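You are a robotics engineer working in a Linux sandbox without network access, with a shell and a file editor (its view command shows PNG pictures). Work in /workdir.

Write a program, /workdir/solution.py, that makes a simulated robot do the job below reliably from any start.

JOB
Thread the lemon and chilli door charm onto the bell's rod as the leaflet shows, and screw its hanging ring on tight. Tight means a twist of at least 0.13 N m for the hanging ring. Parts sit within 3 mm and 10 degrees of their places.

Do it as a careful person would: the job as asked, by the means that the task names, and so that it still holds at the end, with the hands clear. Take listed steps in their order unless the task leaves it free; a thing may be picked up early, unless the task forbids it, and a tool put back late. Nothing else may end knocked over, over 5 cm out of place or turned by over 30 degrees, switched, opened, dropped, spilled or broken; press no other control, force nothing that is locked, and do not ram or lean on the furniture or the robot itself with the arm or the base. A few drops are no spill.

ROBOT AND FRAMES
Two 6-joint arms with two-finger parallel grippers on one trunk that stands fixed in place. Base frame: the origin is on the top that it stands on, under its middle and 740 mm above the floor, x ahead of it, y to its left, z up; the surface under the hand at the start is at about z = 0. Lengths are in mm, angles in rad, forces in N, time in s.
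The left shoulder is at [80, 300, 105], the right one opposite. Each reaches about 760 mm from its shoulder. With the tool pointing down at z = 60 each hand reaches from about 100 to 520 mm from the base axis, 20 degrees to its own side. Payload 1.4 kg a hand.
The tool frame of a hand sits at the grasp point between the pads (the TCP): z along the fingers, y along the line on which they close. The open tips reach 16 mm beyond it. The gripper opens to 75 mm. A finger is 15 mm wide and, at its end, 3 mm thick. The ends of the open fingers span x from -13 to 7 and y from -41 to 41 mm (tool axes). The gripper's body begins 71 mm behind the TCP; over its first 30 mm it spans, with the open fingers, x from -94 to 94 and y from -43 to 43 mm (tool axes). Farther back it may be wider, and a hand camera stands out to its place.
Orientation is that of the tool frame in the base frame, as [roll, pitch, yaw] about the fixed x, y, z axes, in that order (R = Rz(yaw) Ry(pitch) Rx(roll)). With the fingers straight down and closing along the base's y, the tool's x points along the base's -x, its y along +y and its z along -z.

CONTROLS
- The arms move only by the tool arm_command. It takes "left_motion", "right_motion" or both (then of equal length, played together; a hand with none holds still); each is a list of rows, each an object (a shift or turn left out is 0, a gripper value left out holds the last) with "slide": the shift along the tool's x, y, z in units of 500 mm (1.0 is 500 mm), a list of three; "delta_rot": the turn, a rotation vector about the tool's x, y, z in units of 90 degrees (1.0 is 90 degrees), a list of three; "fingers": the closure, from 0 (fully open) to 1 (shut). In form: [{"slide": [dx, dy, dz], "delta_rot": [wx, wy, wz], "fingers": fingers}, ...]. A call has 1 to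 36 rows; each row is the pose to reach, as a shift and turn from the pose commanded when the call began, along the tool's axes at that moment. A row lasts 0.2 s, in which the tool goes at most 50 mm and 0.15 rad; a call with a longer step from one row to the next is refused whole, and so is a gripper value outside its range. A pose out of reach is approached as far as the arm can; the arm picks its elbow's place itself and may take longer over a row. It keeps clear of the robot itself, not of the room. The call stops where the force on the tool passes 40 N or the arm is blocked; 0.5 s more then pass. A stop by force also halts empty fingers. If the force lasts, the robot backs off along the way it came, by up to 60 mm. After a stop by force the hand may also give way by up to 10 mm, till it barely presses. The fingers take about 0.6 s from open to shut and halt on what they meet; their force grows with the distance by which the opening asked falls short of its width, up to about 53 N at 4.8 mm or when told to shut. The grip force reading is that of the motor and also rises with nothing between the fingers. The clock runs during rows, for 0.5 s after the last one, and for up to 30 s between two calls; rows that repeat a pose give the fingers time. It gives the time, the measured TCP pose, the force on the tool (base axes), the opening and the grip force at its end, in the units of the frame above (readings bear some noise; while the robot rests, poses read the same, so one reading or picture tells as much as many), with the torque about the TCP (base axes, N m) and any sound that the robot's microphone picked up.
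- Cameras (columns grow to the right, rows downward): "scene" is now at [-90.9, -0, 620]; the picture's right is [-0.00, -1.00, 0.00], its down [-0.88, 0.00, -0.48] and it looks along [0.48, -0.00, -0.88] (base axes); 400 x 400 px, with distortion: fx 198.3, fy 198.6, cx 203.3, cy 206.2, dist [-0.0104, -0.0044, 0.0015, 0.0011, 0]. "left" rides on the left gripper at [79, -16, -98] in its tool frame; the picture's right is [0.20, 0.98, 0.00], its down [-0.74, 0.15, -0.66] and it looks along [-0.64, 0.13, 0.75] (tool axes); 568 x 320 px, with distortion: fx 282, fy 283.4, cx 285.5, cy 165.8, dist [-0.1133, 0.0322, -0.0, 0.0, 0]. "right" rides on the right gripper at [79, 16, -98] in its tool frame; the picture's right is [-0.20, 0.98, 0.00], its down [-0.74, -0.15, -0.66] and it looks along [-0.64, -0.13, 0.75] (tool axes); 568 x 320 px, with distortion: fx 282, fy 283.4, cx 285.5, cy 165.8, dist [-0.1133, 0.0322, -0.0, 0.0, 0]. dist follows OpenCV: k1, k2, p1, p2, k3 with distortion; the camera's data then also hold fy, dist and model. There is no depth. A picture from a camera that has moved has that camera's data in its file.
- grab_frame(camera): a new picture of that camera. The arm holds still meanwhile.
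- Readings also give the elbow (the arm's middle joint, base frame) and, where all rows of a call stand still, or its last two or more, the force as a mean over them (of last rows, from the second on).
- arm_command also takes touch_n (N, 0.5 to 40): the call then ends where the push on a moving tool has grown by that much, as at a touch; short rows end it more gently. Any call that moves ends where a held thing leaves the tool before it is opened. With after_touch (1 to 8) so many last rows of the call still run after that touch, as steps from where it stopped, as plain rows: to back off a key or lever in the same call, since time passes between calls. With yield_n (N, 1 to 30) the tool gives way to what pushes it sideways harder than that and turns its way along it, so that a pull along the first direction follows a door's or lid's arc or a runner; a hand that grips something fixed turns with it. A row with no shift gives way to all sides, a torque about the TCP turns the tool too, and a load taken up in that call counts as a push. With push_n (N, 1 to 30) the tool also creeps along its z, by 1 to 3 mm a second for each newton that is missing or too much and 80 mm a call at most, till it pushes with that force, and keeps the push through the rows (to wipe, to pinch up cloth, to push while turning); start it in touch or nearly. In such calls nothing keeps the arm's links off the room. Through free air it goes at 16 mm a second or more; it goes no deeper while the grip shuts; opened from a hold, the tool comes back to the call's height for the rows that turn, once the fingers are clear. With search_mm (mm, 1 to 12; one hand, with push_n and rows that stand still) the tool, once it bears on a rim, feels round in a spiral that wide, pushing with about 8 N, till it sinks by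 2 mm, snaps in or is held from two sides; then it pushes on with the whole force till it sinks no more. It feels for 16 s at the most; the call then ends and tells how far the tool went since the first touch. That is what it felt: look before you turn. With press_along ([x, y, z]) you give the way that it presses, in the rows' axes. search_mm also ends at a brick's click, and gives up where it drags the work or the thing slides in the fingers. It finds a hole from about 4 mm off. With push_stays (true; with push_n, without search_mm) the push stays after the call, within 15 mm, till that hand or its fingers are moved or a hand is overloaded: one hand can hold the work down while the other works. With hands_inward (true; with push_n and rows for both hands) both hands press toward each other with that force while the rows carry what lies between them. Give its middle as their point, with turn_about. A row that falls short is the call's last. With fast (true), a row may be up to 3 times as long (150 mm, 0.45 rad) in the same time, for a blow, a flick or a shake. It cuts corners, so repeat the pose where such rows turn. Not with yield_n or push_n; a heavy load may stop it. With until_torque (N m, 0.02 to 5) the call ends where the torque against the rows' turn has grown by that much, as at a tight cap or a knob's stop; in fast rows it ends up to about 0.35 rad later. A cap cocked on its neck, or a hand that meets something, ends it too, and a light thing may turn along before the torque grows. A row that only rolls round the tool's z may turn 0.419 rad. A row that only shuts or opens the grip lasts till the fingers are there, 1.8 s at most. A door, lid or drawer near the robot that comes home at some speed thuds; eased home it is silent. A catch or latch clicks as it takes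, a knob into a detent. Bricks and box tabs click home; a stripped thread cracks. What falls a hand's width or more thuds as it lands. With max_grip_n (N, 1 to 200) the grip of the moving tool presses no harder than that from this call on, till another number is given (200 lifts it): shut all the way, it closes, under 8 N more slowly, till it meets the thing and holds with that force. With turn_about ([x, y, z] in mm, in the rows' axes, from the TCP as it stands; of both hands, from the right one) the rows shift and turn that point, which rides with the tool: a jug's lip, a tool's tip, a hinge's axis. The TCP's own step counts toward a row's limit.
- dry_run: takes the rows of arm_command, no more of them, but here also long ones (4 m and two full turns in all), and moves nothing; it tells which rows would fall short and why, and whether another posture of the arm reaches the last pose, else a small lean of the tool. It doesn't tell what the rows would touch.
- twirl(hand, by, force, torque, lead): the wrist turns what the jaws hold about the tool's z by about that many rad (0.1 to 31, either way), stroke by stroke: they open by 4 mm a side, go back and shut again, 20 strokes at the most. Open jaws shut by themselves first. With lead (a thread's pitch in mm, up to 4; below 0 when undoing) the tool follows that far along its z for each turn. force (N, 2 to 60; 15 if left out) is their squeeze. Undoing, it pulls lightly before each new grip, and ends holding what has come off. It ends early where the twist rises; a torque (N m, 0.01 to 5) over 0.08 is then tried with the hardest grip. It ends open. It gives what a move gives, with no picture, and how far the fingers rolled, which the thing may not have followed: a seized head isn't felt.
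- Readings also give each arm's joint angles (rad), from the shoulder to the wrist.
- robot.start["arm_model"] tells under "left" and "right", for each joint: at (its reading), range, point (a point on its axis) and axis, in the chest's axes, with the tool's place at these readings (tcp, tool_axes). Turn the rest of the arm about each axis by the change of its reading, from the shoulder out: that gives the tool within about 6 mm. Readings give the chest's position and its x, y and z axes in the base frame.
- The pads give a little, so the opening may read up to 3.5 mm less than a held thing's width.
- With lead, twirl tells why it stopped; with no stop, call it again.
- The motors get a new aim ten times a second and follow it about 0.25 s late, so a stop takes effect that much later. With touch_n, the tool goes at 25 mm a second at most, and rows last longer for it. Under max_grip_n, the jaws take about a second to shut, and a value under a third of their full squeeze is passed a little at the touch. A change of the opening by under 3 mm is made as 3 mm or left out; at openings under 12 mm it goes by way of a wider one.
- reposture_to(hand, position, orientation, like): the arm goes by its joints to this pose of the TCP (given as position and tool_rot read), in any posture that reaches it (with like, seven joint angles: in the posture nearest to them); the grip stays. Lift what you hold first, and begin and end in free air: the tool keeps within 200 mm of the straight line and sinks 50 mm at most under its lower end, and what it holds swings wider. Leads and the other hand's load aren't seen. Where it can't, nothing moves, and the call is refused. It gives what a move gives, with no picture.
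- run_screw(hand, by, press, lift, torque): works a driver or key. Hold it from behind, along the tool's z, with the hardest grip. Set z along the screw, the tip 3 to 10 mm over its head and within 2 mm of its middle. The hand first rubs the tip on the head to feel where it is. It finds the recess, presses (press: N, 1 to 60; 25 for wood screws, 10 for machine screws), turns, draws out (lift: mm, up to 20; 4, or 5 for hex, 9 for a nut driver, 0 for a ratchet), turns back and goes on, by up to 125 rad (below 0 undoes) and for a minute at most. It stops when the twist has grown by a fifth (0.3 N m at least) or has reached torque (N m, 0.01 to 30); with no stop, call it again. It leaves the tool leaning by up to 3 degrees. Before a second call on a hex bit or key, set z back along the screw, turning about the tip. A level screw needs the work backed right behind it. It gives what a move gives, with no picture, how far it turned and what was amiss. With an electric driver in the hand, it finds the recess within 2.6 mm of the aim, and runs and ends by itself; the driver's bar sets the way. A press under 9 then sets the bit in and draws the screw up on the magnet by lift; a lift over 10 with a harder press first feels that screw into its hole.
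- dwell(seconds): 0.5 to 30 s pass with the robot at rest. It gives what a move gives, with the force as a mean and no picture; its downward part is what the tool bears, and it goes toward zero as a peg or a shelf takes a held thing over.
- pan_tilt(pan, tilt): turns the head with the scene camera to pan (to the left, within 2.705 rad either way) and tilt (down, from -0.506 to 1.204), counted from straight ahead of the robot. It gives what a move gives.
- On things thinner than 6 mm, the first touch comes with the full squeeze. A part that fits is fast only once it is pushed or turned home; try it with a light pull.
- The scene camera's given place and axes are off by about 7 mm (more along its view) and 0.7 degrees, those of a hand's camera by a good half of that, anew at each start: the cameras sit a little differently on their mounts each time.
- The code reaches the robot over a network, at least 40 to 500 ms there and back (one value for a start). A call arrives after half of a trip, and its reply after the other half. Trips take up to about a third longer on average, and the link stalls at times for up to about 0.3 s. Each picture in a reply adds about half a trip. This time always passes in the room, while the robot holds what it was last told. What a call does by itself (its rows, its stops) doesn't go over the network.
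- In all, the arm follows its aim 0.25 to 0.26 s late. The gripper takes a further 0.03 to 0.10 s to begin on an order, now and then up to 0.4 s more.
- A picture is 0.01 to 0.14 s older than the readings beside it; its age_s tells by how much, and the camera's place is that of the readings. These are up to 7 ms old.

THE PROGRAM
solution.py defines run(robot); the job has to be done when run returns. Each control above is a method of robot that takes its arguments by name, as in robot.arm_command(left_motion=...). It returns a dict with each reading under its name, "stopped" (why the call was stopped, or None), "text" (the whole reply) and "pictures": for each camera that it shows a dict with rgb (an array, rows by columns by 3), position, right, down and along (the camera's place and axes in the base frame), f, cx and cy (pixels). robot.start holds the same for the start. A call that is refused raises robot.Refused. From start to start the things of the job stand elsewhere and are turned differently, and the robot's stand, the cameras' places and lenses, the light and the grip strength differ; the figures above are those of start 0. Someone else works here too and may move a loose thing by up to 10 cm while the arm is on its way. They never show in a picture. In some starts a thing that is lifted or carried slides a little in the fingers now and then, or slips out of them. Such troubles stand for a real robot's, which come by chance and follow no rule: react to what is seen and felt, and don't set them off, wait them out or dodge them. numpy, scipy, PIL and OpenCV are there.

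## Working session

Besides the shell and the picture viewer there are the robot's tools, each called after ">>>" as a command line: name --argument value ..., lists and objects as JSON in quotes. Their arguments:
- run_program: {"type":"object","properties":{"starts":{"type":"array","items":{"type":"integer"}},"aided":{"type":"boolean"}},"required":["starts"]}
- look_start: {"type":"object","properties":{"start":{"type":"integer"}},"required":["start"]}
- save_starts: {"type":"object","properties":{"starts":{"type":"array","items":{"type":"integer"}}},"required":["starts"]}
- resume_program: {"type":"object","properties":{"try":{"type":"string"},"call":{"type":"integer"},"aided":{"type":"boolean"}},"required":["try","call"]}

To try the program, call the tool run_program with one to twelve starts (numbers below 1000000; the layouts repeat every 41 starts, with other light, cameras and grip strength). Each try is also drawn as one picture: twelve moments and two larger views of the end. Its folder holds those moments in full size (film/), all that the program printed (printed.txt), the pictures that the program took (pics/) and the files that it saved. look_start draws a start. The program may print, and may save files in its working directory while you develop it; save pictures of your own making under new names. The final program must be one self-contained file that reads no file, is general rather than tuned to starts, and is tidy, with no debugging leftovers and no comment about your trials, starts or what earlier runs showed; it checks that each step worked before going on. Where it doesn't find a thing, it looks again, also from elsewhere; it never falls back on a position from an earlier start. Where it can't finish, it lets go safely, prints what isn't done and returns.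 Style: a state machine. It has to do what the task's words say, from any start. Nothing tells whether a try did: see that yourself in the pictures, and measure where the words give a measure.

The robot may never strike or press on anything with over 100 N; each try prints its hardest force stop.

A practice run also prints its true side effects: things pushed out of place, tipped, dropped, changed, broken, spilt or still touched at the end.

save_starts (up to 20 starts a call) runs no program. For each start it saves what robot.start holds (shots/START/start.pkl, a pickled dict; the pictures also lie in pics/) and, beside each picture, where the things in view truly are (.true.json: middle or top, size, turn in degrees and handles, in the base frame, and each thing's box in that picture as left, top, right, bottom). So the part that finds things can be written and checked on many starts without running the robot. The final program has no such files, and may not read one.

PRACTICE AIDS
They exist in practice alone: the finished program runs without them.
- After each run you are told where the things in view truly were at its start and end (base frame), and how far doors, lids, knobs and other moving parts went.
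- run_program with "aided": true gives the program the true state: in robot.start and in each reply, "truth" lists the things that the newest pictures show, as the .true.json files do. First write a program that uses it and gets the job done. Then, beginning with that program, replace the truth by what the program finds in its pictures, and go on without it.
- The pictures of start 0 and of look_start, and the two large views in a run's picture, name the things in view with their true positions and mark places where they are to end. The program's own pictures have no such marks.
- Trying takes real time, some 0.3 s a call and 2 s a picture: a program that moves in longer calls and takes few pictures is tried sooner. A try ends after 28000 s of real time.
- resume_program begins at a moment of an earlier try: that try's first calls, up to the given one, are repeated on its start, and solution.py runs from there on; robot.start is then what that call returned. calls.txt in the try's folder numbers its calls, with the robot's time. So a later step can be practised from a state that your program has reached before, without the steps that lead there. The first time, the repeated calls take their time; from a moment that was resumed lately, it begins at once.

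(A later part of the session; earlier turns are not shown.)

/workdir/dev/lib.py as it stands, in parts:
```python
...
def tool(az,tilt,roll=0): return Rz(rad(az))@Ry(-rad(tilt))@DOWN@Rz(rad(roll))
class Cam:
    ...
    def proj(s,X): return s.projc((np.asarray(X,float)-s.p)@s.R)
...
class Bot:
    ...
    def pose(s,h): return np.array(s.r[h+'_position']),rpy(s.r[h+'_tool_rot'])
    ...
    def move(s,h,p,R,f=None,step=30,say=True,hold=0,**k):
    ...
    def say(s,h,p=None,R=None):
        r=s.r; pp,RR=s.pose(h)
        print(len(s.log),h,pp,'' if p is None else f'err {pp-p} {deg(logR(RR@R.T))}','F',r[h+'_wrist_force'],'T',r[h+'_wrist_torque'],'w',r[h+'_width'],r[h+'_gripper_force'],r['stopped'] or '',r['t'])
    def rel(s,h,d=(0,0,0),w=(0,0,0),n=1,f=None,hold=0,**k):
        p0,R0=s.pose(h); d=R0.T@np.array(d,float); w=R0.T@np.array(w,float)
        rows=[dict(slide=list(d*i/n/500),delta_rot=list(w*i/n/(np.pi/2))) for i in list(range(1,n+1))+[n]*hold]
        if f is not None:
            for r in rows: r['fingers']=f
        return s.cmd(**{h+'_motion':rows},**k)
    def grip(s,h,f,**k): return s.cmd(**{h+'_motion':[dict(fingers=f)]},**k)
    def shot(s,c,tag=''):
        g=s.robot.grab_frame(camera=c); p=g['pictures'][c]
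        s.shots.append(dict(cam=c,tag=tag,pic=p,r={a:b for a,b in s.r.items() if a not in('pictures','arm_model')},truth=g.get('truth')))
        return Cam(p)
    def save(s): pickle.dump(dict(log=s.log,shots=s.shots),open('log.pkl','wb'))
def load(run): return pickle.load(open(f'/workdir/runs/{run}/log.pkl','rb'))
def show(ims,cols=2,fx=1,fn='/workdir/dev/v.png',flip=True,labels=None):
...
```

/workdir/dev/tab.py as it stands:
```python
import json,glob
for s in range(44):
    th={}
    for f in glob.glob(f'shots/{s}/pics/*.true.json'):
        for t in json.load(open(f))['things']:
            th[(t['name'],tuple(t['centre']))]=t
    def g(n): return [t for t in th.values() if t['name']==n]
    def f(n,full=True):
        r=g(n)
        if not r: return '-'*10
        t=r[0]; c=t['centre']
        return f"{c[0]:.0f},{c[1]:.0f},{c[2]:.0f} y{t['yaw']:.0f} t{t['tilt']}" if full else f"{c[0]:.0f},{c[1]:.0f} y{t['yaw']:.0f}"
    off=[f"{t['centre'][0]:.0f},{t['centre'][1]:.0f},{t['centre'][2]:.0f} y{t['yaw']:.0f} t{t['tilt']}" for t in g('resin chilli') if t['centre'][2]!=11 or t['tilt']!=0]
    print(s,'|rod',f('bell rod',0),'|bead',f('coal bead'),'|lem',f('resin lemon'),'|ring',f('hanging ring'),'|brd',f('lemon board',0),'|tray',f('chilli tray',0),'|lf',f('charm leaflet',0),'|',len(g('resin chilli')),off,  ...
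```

```bash
cd /workdir; head -5 runs/006_start0/printed.txt; cd dev; python3 -c "
from lib import *
L=load('006_start0')
S=L['shots']
show([s['pic']['rgb'] for s in S[:6]],2,1.5)
show([s['pic']['rgb'] for s in S[6:12]],2,1.5,fn='v2.png')
show([s['pic']['rgb'] for s in S[12:]],2,1.5,fn='v3.png')
for k,r in L['log'][:9]:
  print([ (t['centre'],t['yaw']) for t in r.get('truth',[]) if t['name']=='charm leaflet'] if isinstance(r.get('truth'),list) else r.get('truth'))
print(S[0]['truth'])
" | cut -c1-600
```

```text
1 right [ 339.9 -220.4  150.6] err [-0.1 -0.4  0.6] [0.02 0.38 0.13] F [3.7, 0.0, 1.9] T [0.03, 0.07, 0.04] w 75.0 0.2  1.4
2 right [421.6 -99.7 152.3] err [1.6 0.3 2.3] [ 0.28 -0.47 -0.21] F [-0.6, -0.8, 0.9] T [0.05, 0.07, 0.05] w 75.0 0.1  3.0
3 right [436.8 -81.6 118.4] err [-3.2 -1.6 -1.6] [-0.42  0.34  0.05] F [-0.1, 0.8, 1.1] T [-0.04, 0.09, 0.02] w 75.0 0.1  4.1
4 right [440.8 -59.  109.4] err [ 0.8  1.  -0.6] [-0.03 -0.66  0.08] F [-7.6, -6.5, -4.3] T [0.03, -0.05, 0.05] w 75.0 0.0  5.0
5 right [460.6 -68.4 147.4] err [ 0.6  1.6 -2.6] [ 0.21  0.71 -0.04] F [2.5, 3.4, 1.2] T [0.01, 0.12, -0.01] w 75.0 0.0  6.3
[([529.0, 34.0, 133.0], -86.0)]
[([529.0, 34.0, 133.0], -86.0)]
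[([529.0, 34.0, 133.0], -86.0)]
[([529.0, 34.0, 133.0], -86.0)]
[([529.0, 34.0, 133.0], -86.0)]
[([529.0, 34.0, 133.0], -86.0)]
[([529.0, 34.0, 133.0], -86.0)]
[([529.0, 34.0, 133.0], -86.0)]
[([529.0, 34.0, 133.0], -86.0)]
[{'name': 'coal bead', 'centre': [378.0, 241.0, 10.0], 'size': [23.0, 23.0, 16.0], 'yaw': 75.0, 'tilt': 139, 'foot_top_z': [-6.0, 26.0]}, {'name': 'resin lemon', 'centre': [250.0, 259.0, 35.0], 'size': [45.0, 45.0, 50.0], 'yaw': 50.0, 'tilt': 0, 'foot_top_z': [10.0, 60.0]}, {'name': 'resin chilli', 'centre': [192.0, -208.0, 11.0], 'size': [99.0, 21.0, 14.0], 'yaw': -84.0, 'tilt': 0, 'foot_top_z': [4.0, 18.0]}, {'name': 'resin chilli', 'centre': [321.0, -209.0, 11.0], 'size': [99.0, 21.0, 14.0], 'yaw': -95.0, 'tilt': 0, 'foot_top_z': [4.0, 18.0]}, {'name': 'resin chilli', 'centre': [133.0, -206
```

View /workdir/dev/v.png

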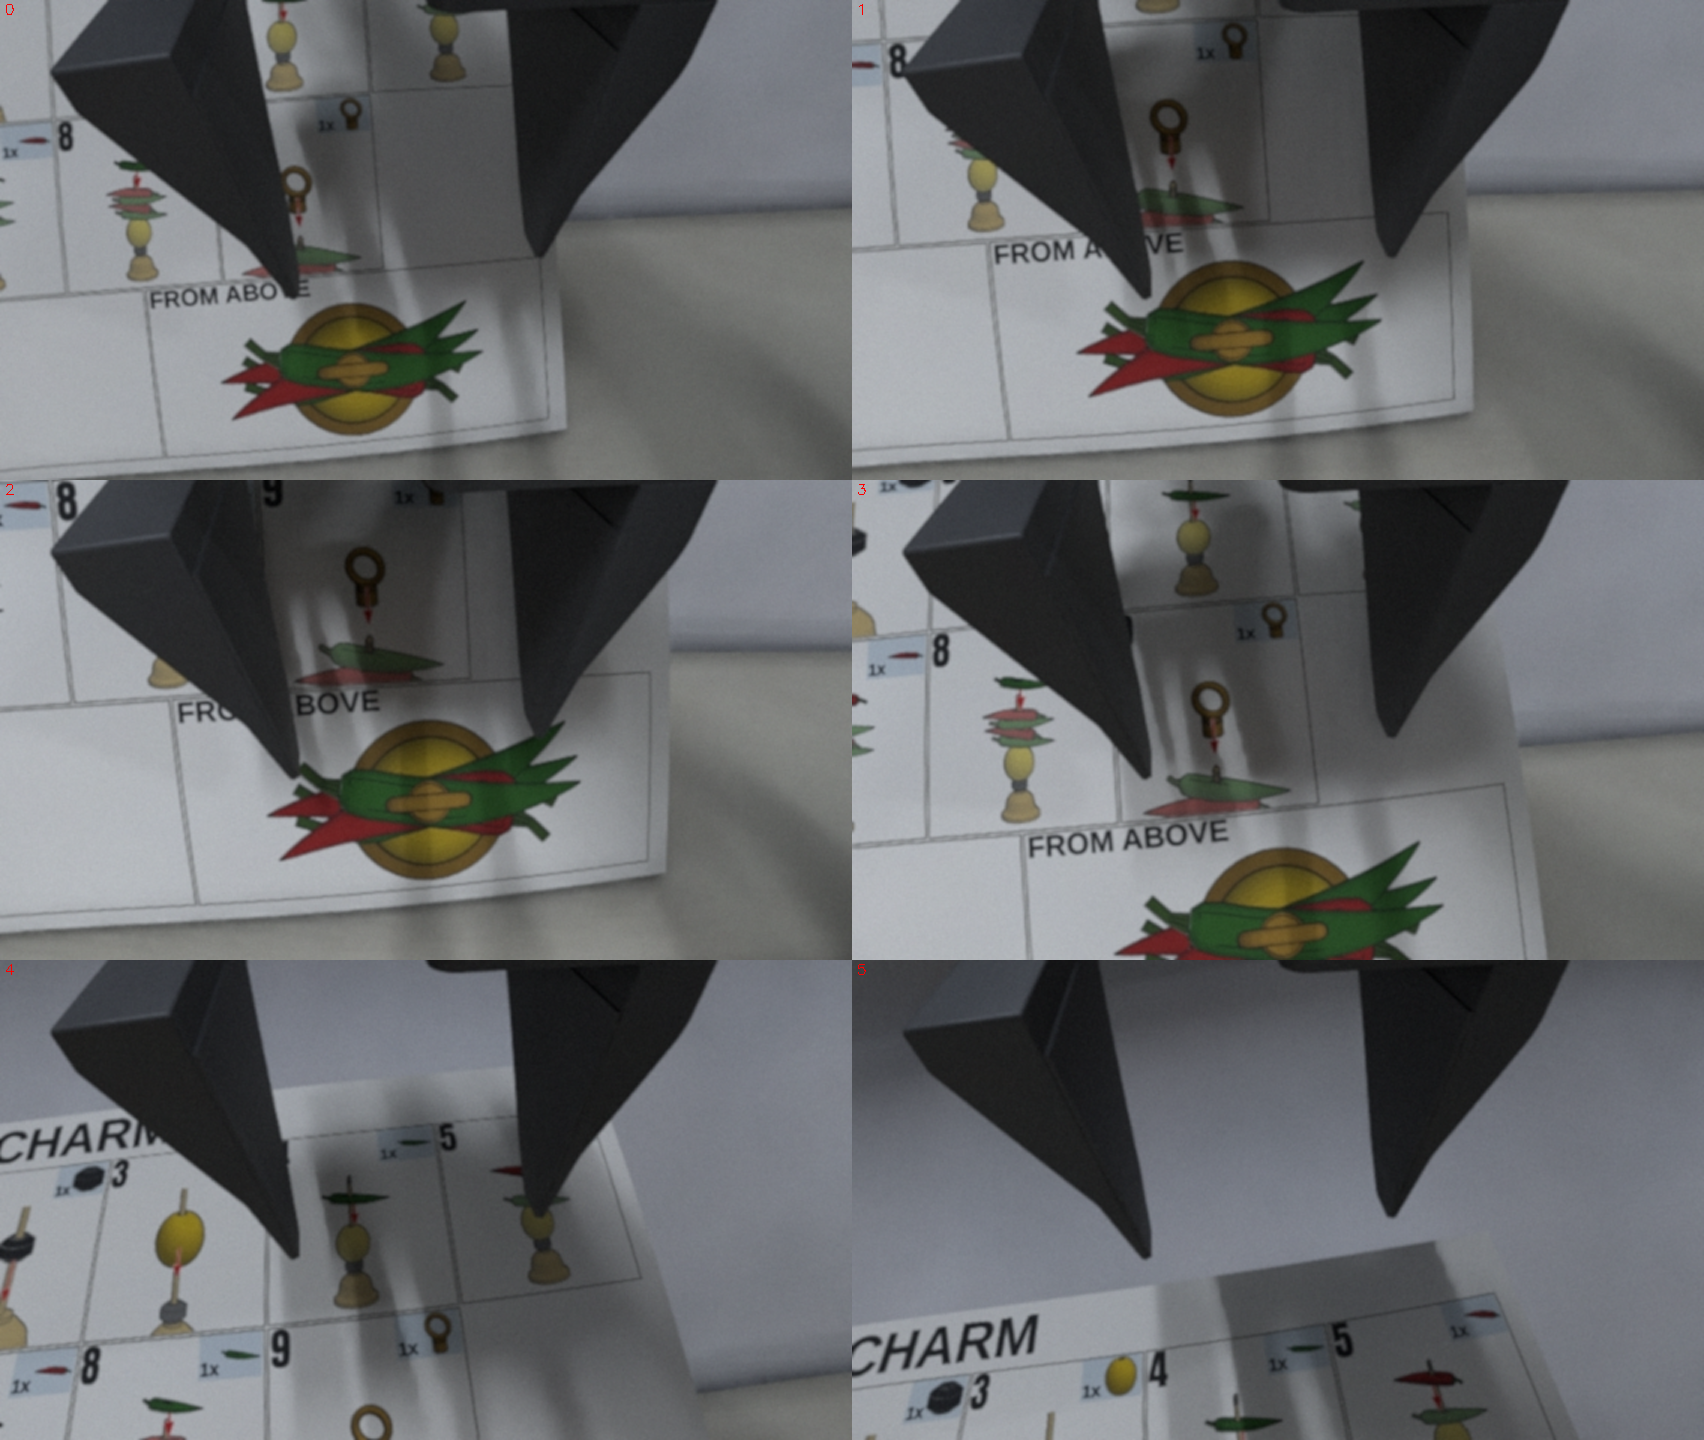

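```bash
cd /workdir/dev; python3 -c "
from lib import *
L=load('006_start0')
for i,(k,r) in enumerate(L['log']):
  print(i+1,[ (t['centre'],t['yaw']) for t in r.get('truth',[]) if t['name']=='charm leaflet'],end=' ')
print()
for i,s in enumerate(L['shots']): print(i,[ (t['centre'],t['yaw']) for t in s['truth'] if t['name']=='charm leaflet'],end=' ')
"
```

```text
1 [([529.0, 34.0, 133.0], -86.0)] 2 [([529.0, 34.0, 133.0], -86.0)] 3 [([529.0, 34.0, 133.0], -86.0)] 4 [([529.0, 34.0, 133.0], -86.0)] 5 [([529.0, 34.0, 133.0], -86.0)] 6 [([529.0, 34.0, 133.0], -86.0)] 7 [([529.0, 34.0, 133.0], -86.0)] 8 [([529.0, 34.0, 133.0], -86.0)] 9 [([529.0, 34.0, 133.0], -86.0)] 10 [([529.0, 34.0, 133.0], -86.0)] 11 [([529.0, 34.0, 133.0], -86.0)] 12 [([529.0, 34.0, 133.0], -86.0)] 13 [([529.0, 34.0, 133.0], -86.0)] 14 [([529.0, 34.0, 133.0], -86.0)] 15 [([529.0, 34.0, 133.0], -86.0)] 16 [([529.0, 34.0, 133.0], -86.0)] 17 [([529.0, 34.0, 133.0], -86.0)] 18 [([529.0, 34.0, 133.0], -86.0)] 19 [([530.0, 34.0, 133.0], -86.0)] 20 [([555.0, 48.0, 133.0], -92.0)] 21 [([555.0, 48.0, 133.0], -92.0)] 22 [([555.0, 48.0, 133.0], -92.0)] 23 [([555.0, 48.0, 133.0], -92.0)] 
0 [([529.0, 34.0, 133.0], -86.0)] 1 [([529.0, 34.0, 133.0], -86.0)] 2 [([529.0, 34.0, 133.0], -86.0)] 3 [([529.0, 34.0, 133.0], -86.0)] 4 [([529.0, 34.0, 133.0], -86.0)] 5 [([529.0, 34.0, 133.0], -86.0)] 6 [([529.0, 34.0, 133.0], -86.0)] 7 [([529.0, 34.0, 133.0], -86.0)] 8 [([529.0, 34.0, 133.0], -86.0)] 9 [([529.0, 34.0, 133.0], -86.0)] 10 [([529.0, 34.0, 133.0], -86.0)] 11 [([529.0, 34.0, 133.0], -86.0)] 12 [([529.0, 34.0, 133.0], -86.0)] 13 [([529.0, 34.0, 133.0], -86.0)] 14 [([530.0, 34.0, 133.0], -86.0)] 15 [([555.0, 48.0, 133.0], -92.0)] 16 [([555.0, 48.0, 133.0], -92.0)] 17 [([555.0, 48.0, 133.0], -92.0)] 
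```

View /workdir/dev/v2.png

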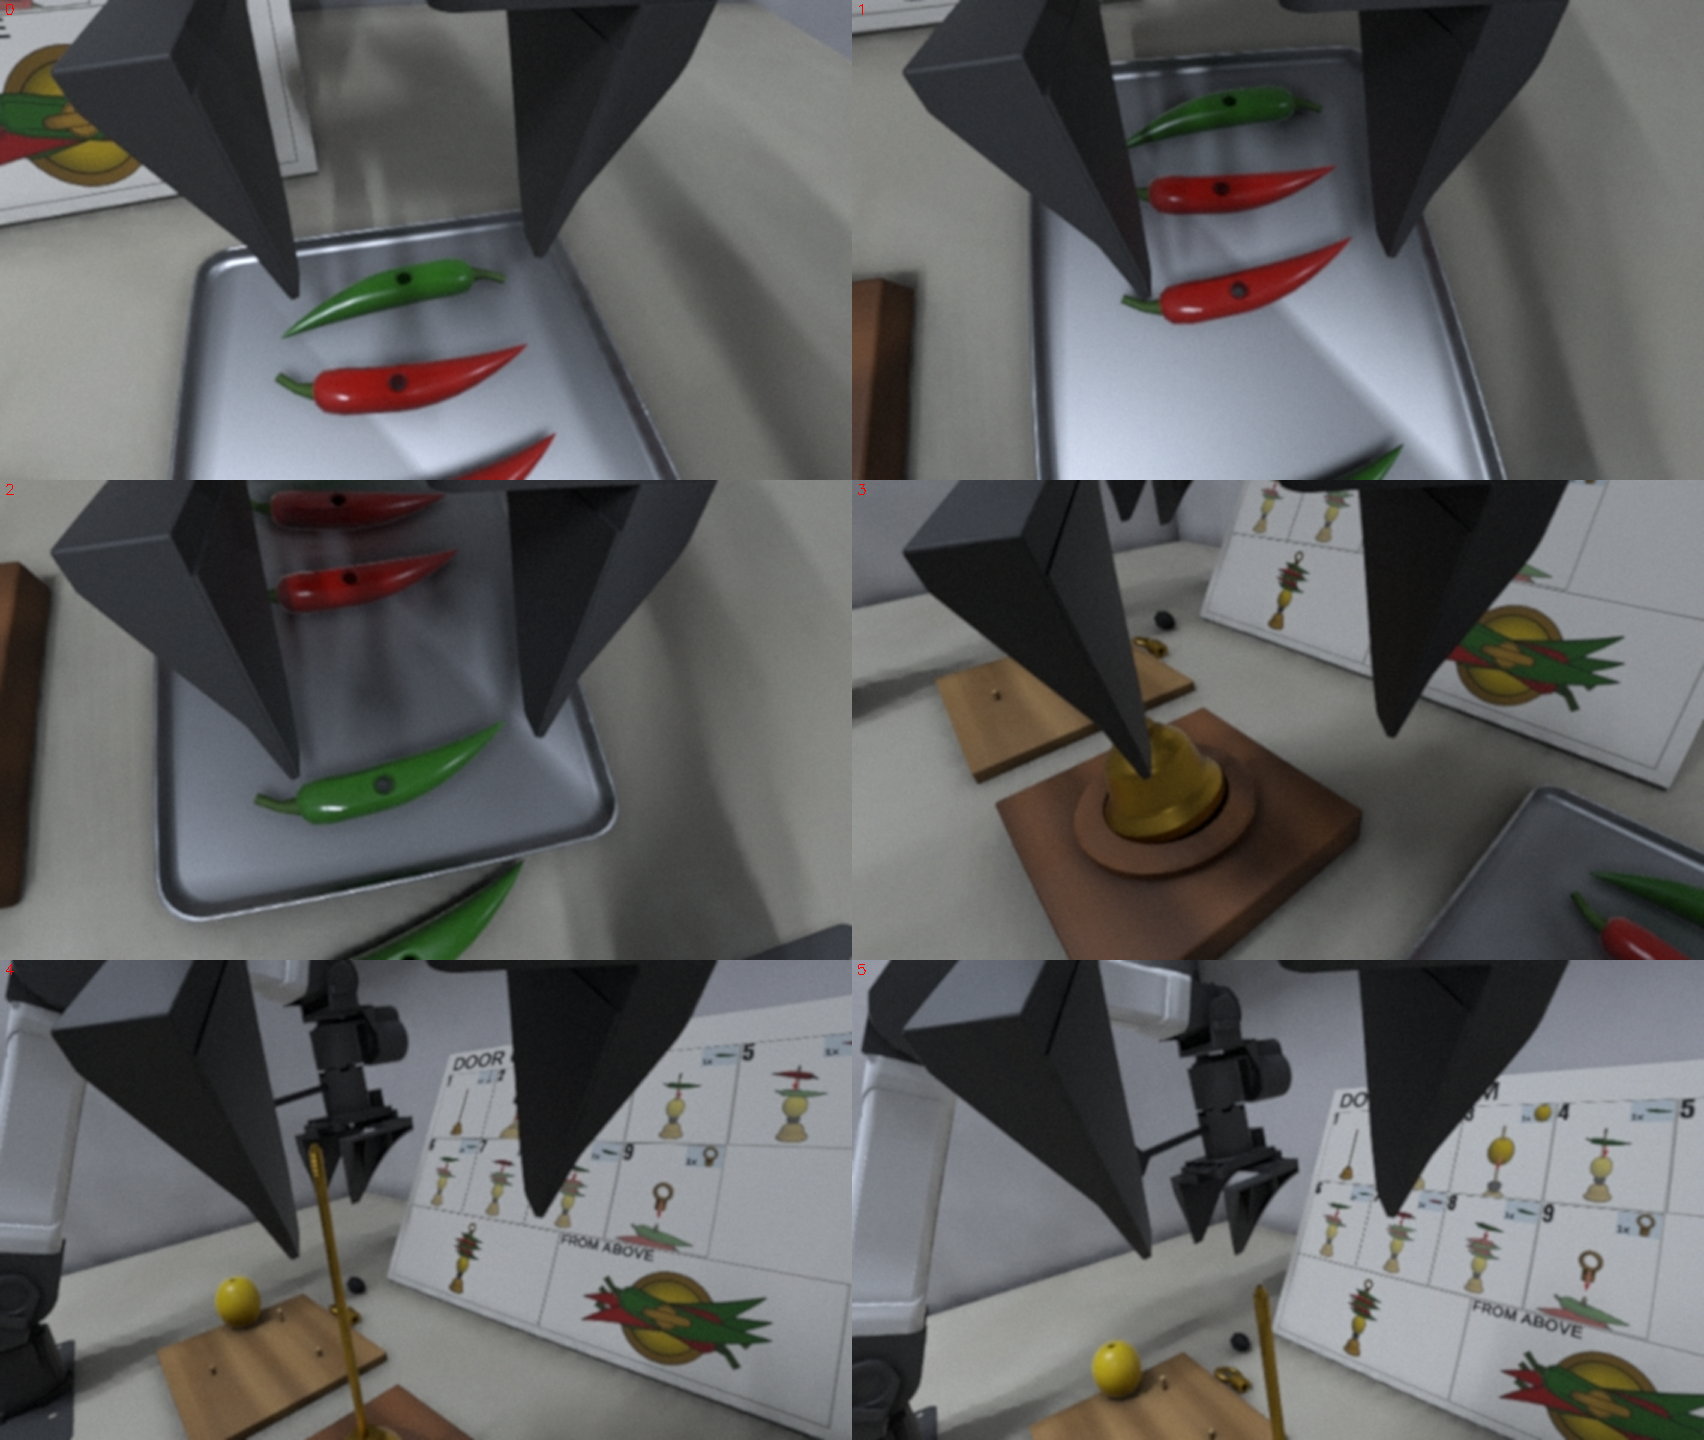

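View /workdir/dev/v3.png

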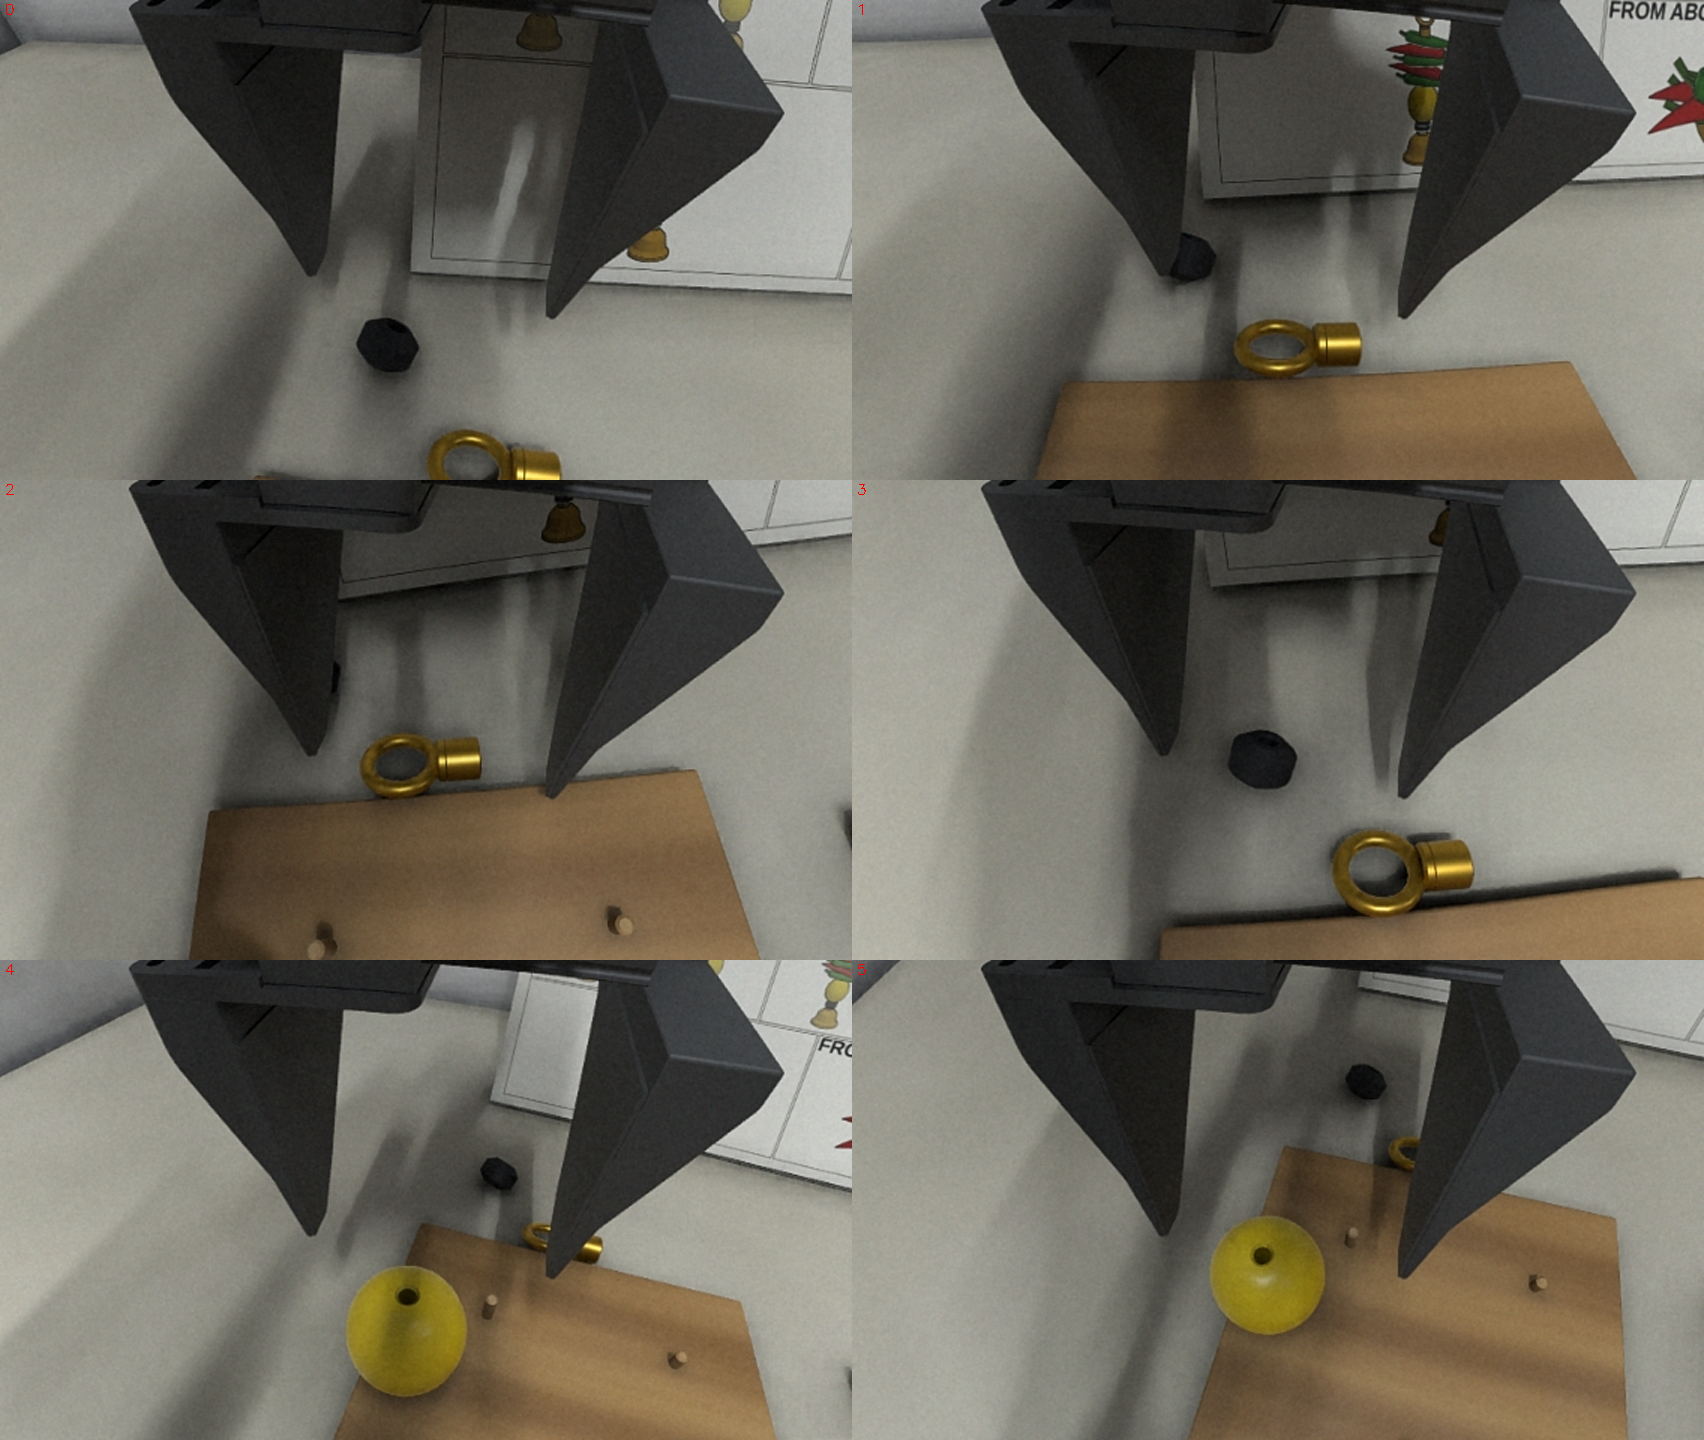

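```bash
cd /workdir
cat >> dev/lib.py <<'E'
def th(r,name): return [t for t in (r.get('truth') or []) if t['name']==name]
def ths(r,name): return ' '.join(f"{t['centre']} y{t['yaw']} t{t['tilt']}" for t in th(r,name))
E
cat > solution.py <<'E'
import sys; sys.path.insert(0,'/workdir/dev')
from lib import *
def run(robot):
    b=Bot(robot)
    h='right'
    b.move(h,[300,-220,200],tool(30,30))
    R=tool(60,40)
    b.move(h,[215,-50,235],R); b.shot(h)
    for ax in range(3):
        for sg in (1,-1,-1,1):
            o=[]
            for i in range(5):
                d=np.zeros(3); d[ax]=sg*1.0
                p0=b.pose(h)[0]; b.rel(h,d); o.append(b.pose(h)[0]-p0)
            print(ax,sg,*[np.round(x,1) for x in o], b.r[h+'_wrist_force'])
            b.shot(h,f'{ax}{sg}')
    b.move(h,[215,-50,200],R); b.shot(h)
    b.move(h,[236,-10,185],R); b.shot(h)
    b.grip(h,1.0,max_grip_n=30); b.say(h); b.shot(h); print(ths(b.r,'bell rod'))
    for i in range(4):
        b.rel(h,w=[0,0,-0.1],hold=2); b.say(h); b.shot('scene'); print(ths(b.shots[-1],'bell rod'),ths(b.shots[-1],'threading block'))
    for i in range(4):
        b.rel(h,d=[3,0,0],hold=2); b.say(h); b.shot('scene'); print(ths(b.shots[-1],'bell rod'),ths(b.shots[-1],'threading block'))
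    b.rel(h,d=[-12,0,0],hold=2)
    for i in range(3):
        b.rel(h,d=[0,0,3],hold=2); b.say(h); b.shot('scene'); print(ths(b.shots[-1],'bell rod'),ths(b.shots[-1],'threading block'))
    b.rel(h,d=[0,0,-9],hold=2)
    b.grip(h,0.0); b.shot(h)
    b.save()
E
```

```text
(no output)
```

>>> run_program --starts '[0]' --aided true

```text
start 0: the program ran to its end; ended at 75 s after 107 calls; force stops 0; side effects: none; picture: runs/007_start0/film.png
truly, at the start (base frame, mm): coal bead middle [378.0, 241.0, 10.0], turned 75.0 degrees; resin lemon middle [250.0, 259.0, 35.0], turned 50.0 degrees; resin chilli middle [192.0, -208.0, 11.0], turned -84.0 degrees; resin chilli middle [321.0, -209.0, 11.0], turned -95.0 degrees; resin chilli middle [133.0, -206.0, 7.0], turned -76.0 degrees; resin chilli middle [278.0, -209.0, 11.0], turned -86.0 degrees; resin chilli middle [360.0, -211.0, 11.0], turned 94.0 degrees; hanging ring middle [338.0, 200.0, 8.0], turned 179.0 degrees; chilli tray middle [276.0, -210.0, 6.0], turned -90.0 degrees; lemon board middle [246.0, 190.0, 12.0], turned -90.0 degrees; charm leaflet middle [529.0, 34.0, 133.0], turned -86.0 degrees; bell rod middle [236.0, -10.0, 114.0], turned -90.0 degrees; threading block middle [236.0, -10.0, 14.0], turned -90.0 degrees
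truly, at the end (base frame, mm): coal bead middle [378.0, 241.0, 10.0], turned 75.0 degrees; resin lemon middle [250.0, 259.0, 35.0], turned 50.0 degrees; resin chilli middle [192.0, -208.0, 11.0], turned -84.0 degrees; resin chilli middle [321.0, -209.0, 11.0], turned -95.0 degrees; resin chilli middle [133.0, -206.0, 7.0], turned -76.0 degrees; resin chilli middle [278.0, -209.0, 11.0], turned -86.0 degrees; resin chilli middle [360.0, -211.0, 11.0], turned 94.0 degrees; hanging ring middle [338.0, 200.0, 8.0], turned 179.0 degrees; bell rod middle [238.0, -13.0, 114.0], turned -105.0 degrees; threading block middle [237.0, -12.0, 14.0], turned -90.0 degrees; lemon board middle [246.0, 190.0, 12.0], turned -90.0 degrees; chilli tray middle [276.0, -210.0, 6.0], turned -90.0 degrees; charm leaflet middle [529.0, 34.0, 133.0], turned -86.0 degrees
3 -0.5] [ 0.3  1.1 -0.5] [0.1, -0.5, -1.5]
2 1 [0.1 0.2 0.7] [0.4 0.  1.1] [-0.3  0.2  1. ] [-0.4 -0.2  0.5] [ 0.1  0.  -0.1] [-0.5, -1.2, -1.3]
2 -1 [-0.1  0.1  0. ] [ 0.3 -0.3 -0.3] [ 0.2  0.  -1.8] [-0.7  0.3  0. ] [ 0.1 -0.3 -2.1] [0.9, 0.5, 1.2]
2 -1 [-0.1  0.3 -0.2] [ 0.4  0.5 -0.8] [-0.9 -0.1 -2.7] [-0.1  0.   0.1] [ 0.1 -0.3 -1.3] [0.9, 0.9, 0.7]
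2 1 [ 0.3 -0.2  0.1] [-0.1  1.1  2.5] [0.4 0.  0.5] [-0.1 -0.8  0.7] [-0.5  0.4  0. ] [0.1, 0.4, -0.1]
63 right [215.8 -50.7 202.7] err [ 0.8 -0.7  2.7] [-0.26  0.02 -0.07] F [0.0, 1.9, 1.3] T [-0.02, 0.02, 0.0] w 75.0 0.0  52.4
64 right [234.1 -10.5 183.4] err [-1.9 -0.5 -1.6] [-0.03  0.2  -0.07] F [-0.3, -2.7, -2.4] T [-0.06, 0.02, 0.06] w 75.0 0.0  53.5
65 right [231.6  -7.5 183.5]  F [1.3, 0.5, 0.2] T [-0.02, 0.1, 0.05] w 4.6 32.0  57.7
[238.0, -12.0, 114.0] y-90.0 t0
66 right [231.5  -7.1 183.3]  F [0.3, 0.4, 0.2] T [-0.02, 0.1, 0.06] w 4.6 32.3  58.9
[238.0, -11.0, 114.0] y-93.0 t0 [237.0, -11.0, 14.0] y-90.0 t0
67 right [230.2  -6.  183. ]  F [0.4, 0.2, 0.1] T [0.08, 0.17, 0.06] w 4.6 32.5  60.2
[238.0, -11.0, 114.0] y-96.0 t0 [237.0, -11.0, 14.0] y-90.0 t0
68 right [230.   -6.3 182.7]  F [0.2, -0.5, -0.7] T [0.11, 0.08, 0.05] w 4.6 32.3  61.5
[238.0, -11.0, 114.0] y-99.0 t0 [237.0, -11.0, 14.0] y-90.0 t0
69 right [229.7  -6.1 182. ]  F [0.0, -0.8, 0.5] T [0.13, 0.16, 0.12] w 4.4 32.4  62.7
[238.0, -11.0, 114.0] y-104.0 t0 [237.0, -11.0, 14.0] y-90.0 t0
70 right [230.2  -6.3 182. ]  F [-0.9, 0.0, 0.7] T [0.0, 0.18, 0.02] w 4.4 31.6  64.0
[238.0, -11.0, 114.0] y-104.0 t0 [237.0, -11.0, 14.0] y-90.0 t0
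71 right [231.2  -6.  182.1]  F [-2.4, -0.3, -0.8] T [-0.04, 0.21, 0.06] w 4.4 31.7  65.2
[238.0, -11.0, 114.0] y-104.0 t0 [237.0, -11.0, 14.0] y-90.0 t0
72 right [232.9  -6.2 182.6]  F [-2.3, -0.9, -0.1] T [0.06, 0.24, 0.03] w 4.4 31.7  66.5
[239.0, -11.0, 114.0] y-104.0 t1 [237.0, -11.0, 14.0] y-90.0 t0
73 right [235.2  -5.9 183.1]  F [-3.2, -1.8, 0.2] T [-0.01, 0.27, 0.01] w 4.6 32.4  67.8
[240.0, -11.0, 115.0] y-104.0 t2 [237.0, -11.0, 14.0] y-90.0 t0
75 right [230.9  -5.  182.8]  F [-1.1, 0.1, -2.5] T [0.18, 0.06, 0.03] w 4.6 32.3  70.2
[239.0, -11.0, 114.0] y-105.0 t1 [237.0, -11.0, 14.0] y-90.0 t0
76 right [231.   -5.2 184.1]  F [-0.2, 0.3, -3.7] T [0.18, 0.03, 0.04] w 4.6 32.5  71.5
[239.0, -11.0, 116.0] y-105.0 t1 [237.0, -11.0, 14.0] y-90.0 t0
77 right [230.8  -6.  188. ]  F [0.0, -0.6, -1.8] T [0.17, 0.07, 0.01] w 4.6 32.2  72.8
[239.0, -12.0, 120.0] y-105.0 t1 [237.0, -12.0, 14.0] y-90.0 t0
```

```bash
cd /workdir; head -16 runs/007_start0/printed.txt
```

```text
1 right [ 297.6 -222.4  200.9] err [-2.4 -2.4  0.9] [-0.19  0.26 -0.19] F [3.7, -1.6, 3.7] T [0.01, 0.11, 0.03] w 75.0 0.2  2.0
2 right [219.3 -48.2 234.7] err [ 4.3  1.8 -0.3] [-0.04 -0.06  0.25] F [0.5, 3.5, 4.7] T [-0.13, 0.1, -0.07] w 75.0 0.1  3.9
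0 1 [-0.9  0.3  0. ] [ 0.6 -0.2  0.3] [ 0.3  0.2 -0.1] [ 1.2  0.  -0.6] [0.1 0.  0. ] [-0.3, -0.2, -0.6]
0 -1 [-0.1  0.   0. ] [0. 0. 0.] [-1.5  0.  -0.3] [-0.4  0.1 -0.3] [-2.1  0.   0. ] [1.2, -0.6, 1.2]
0 -1 [-1.1  0.2  0. ] [-1.3 -0.6  0.1] [-1.1  0.   0.1] [-0.9  0.1 -1. ] [-0.6  0.4  0.1] [1.8, -0.8, -0.9]
0 1 [ 0.5 -0.5  0.2] [-0.2  0.1  0. ] [ 0.9 -0.7 -0.3] [1.7 0.  1.6] [ 0.6  0.3 -0.5] [-1.5, 0.2, 2.2]
1 1 [ 1.1  0.6 -0.7] [-0.3  0.8 -0.1] [ 0.   1.1 -0.1] [ 0.9  1.2 -0.6] [-0.5  0.2  0. ] [-0.3, -0.2, -1.1]
1 -1 [ 0.6 -0.4  0. ] [ 0.4 -0.4  0.5] [-0.3 -0.6  0.5] [-0.7 -0.6  0.3] [-0.8 -1.1 -0.4] [1.0, 1.7, 3.2]
1 -1 [ 0.3 -0.2  0.1] [ 0.2 -1.5  1.2] [-0.3 -0.7 -0.2] [ 0.8 -1.4 -0.5] [0. 0. 0.] [0.5, 1.4, 0.0]
1 1 [ 0.4 -0.2 -0.1] [-0.7  0.5  0.5] [0.6 1.  1. ] [ 0.1  0.3 -0.5] [ 0.3  1.1 -0.5] [0.1, -0.5, -1.5]
2 1 [0.1 0.2 0.7] [0.4 0.  1.1] [-0.3  0.2  1. ] [-0.4 -0.2  0.5] [ 0.1  0.  -0.1] [-0.5, -1.2, -1.3]
2 -1 [-0.1  0.1  0. ] [ 0.3 -0.3 -0.3] [ 0.2  0.  -1.8] [-0.7  0.3  0. ] [ 0.1 -0.3 -2.1] [0.9, 0.5, 1.2]
2 -1 [-0.1  0.3 -0.2] [ 0.4  0.5 -0.8] [-0.9 -0.1 -2.7] [-0.1  0.   0.1] [ 0.1 -0.3 -1.3] [0.9, 0.9, 0.7]
2 1 [ 0.3 -0.2  0.1] [-0.1  1.1  2.5] [0.4 0.  0.5] [-0.1 -0.8  0.7] [-0.5  0.4  0. ] [0.1, 0.4, -0.1]
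63 right [215.8 -50.7 202.7] err [ 0.8 -0.7  2.7] [-0.26  0.02 -0.07] F [0.0, 1.9, 1.3] T [-0.02, 0.02, 0.0] w 75.0 0.0  52.4
64 right [234.1 -10.5 183.4] err [-1.9 -0.5 -1.6] [-0.03  0.2  -0.07] F [-0.3, -2.7, -2.4] T [-0.06, 0.02, 0.06] w 75.0 0.0  53.5
```

```bash
cd /workdir/dev; python3 -c "
from lib import *
L=load('007_start0')
S=L['shots']
for s in S[:16]:
    c=Cam(s['pic']); im=c.rgb.astype(float)
    y=(im[...,0]-im[...,2])/(im.sum(-1)+30)
    pr=c.proj([236,-10,208])
    m=(y>0.18).astype(np.uint8)
    n,lab,st,ce=cv2.connectedComponentsWithStats(m)
    best=max((i for i in range(1,n) if abs(st[i,0]+st[i,2]/2-pr[0])<60),key=lambda i:st[i,3])
    ys,xs=np.nonzero(lab==best); k=ys>ys.max()-12
    tip=np.array([xs[k].mean(),ys.max()])
    print(s['tag'],pr,tip,tip-pr, np.linalg.norm(c.p-[236,-10,208]).round())
show([S[i]['pic']['rgb'] for i in (0,13,14,15)],2,1.5)
"
```

```text
 [297.76 125.42] [316.43 154.  ] [18.67 28.58] 172.0
01 [299.99 125.92] [316.9 152. ] [16.9  26.08] 171.0
0-1 [294.16 128.75] [314.2 155. ] [20.04 26.25] 173.0
0-1 [287.71 132.37] [308.18 158.  ] [20.47 25.63] 176.0
01 [293.09 128.59] [311.46 154.  ] [18.38 25.41] 174.0
11 [291.4  129.99] [311.67 155.  ] [20.27 25.01] 171.0
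1-1 [293.27 128.73] [311.92 155.  ] [18.64 26.27] 173.0
1-1 [297.85 128.52] [315.15 154.  ] [17.3  25.48] 176.0
11 [296.05 127.33] [315.63 153.  ] [19.59 25.67] 174.0
21 [295.35 121.83] [314.84 148.  ] [19.5  26.17] 175.0
2-1 [295.45 129.15] [315.15 155.  ] [19.7  25.85] 173.0
2-1 [296.04 137.47] [315. 163.] [18.96 25.53] 172.0
21 [294.58 130.93] [314.03 156.  ] [19.44 25.07] 173.0
 [304.39 179.62] [321.71 206.  ] [17.31 26.38] 170.0
 [292.72 214.35] [316.02 245.  ] [23.3  30.65] 125.0
 [283.01 215.35] [287.05 157.  ] [  4.03 -58.35] 125.0
```

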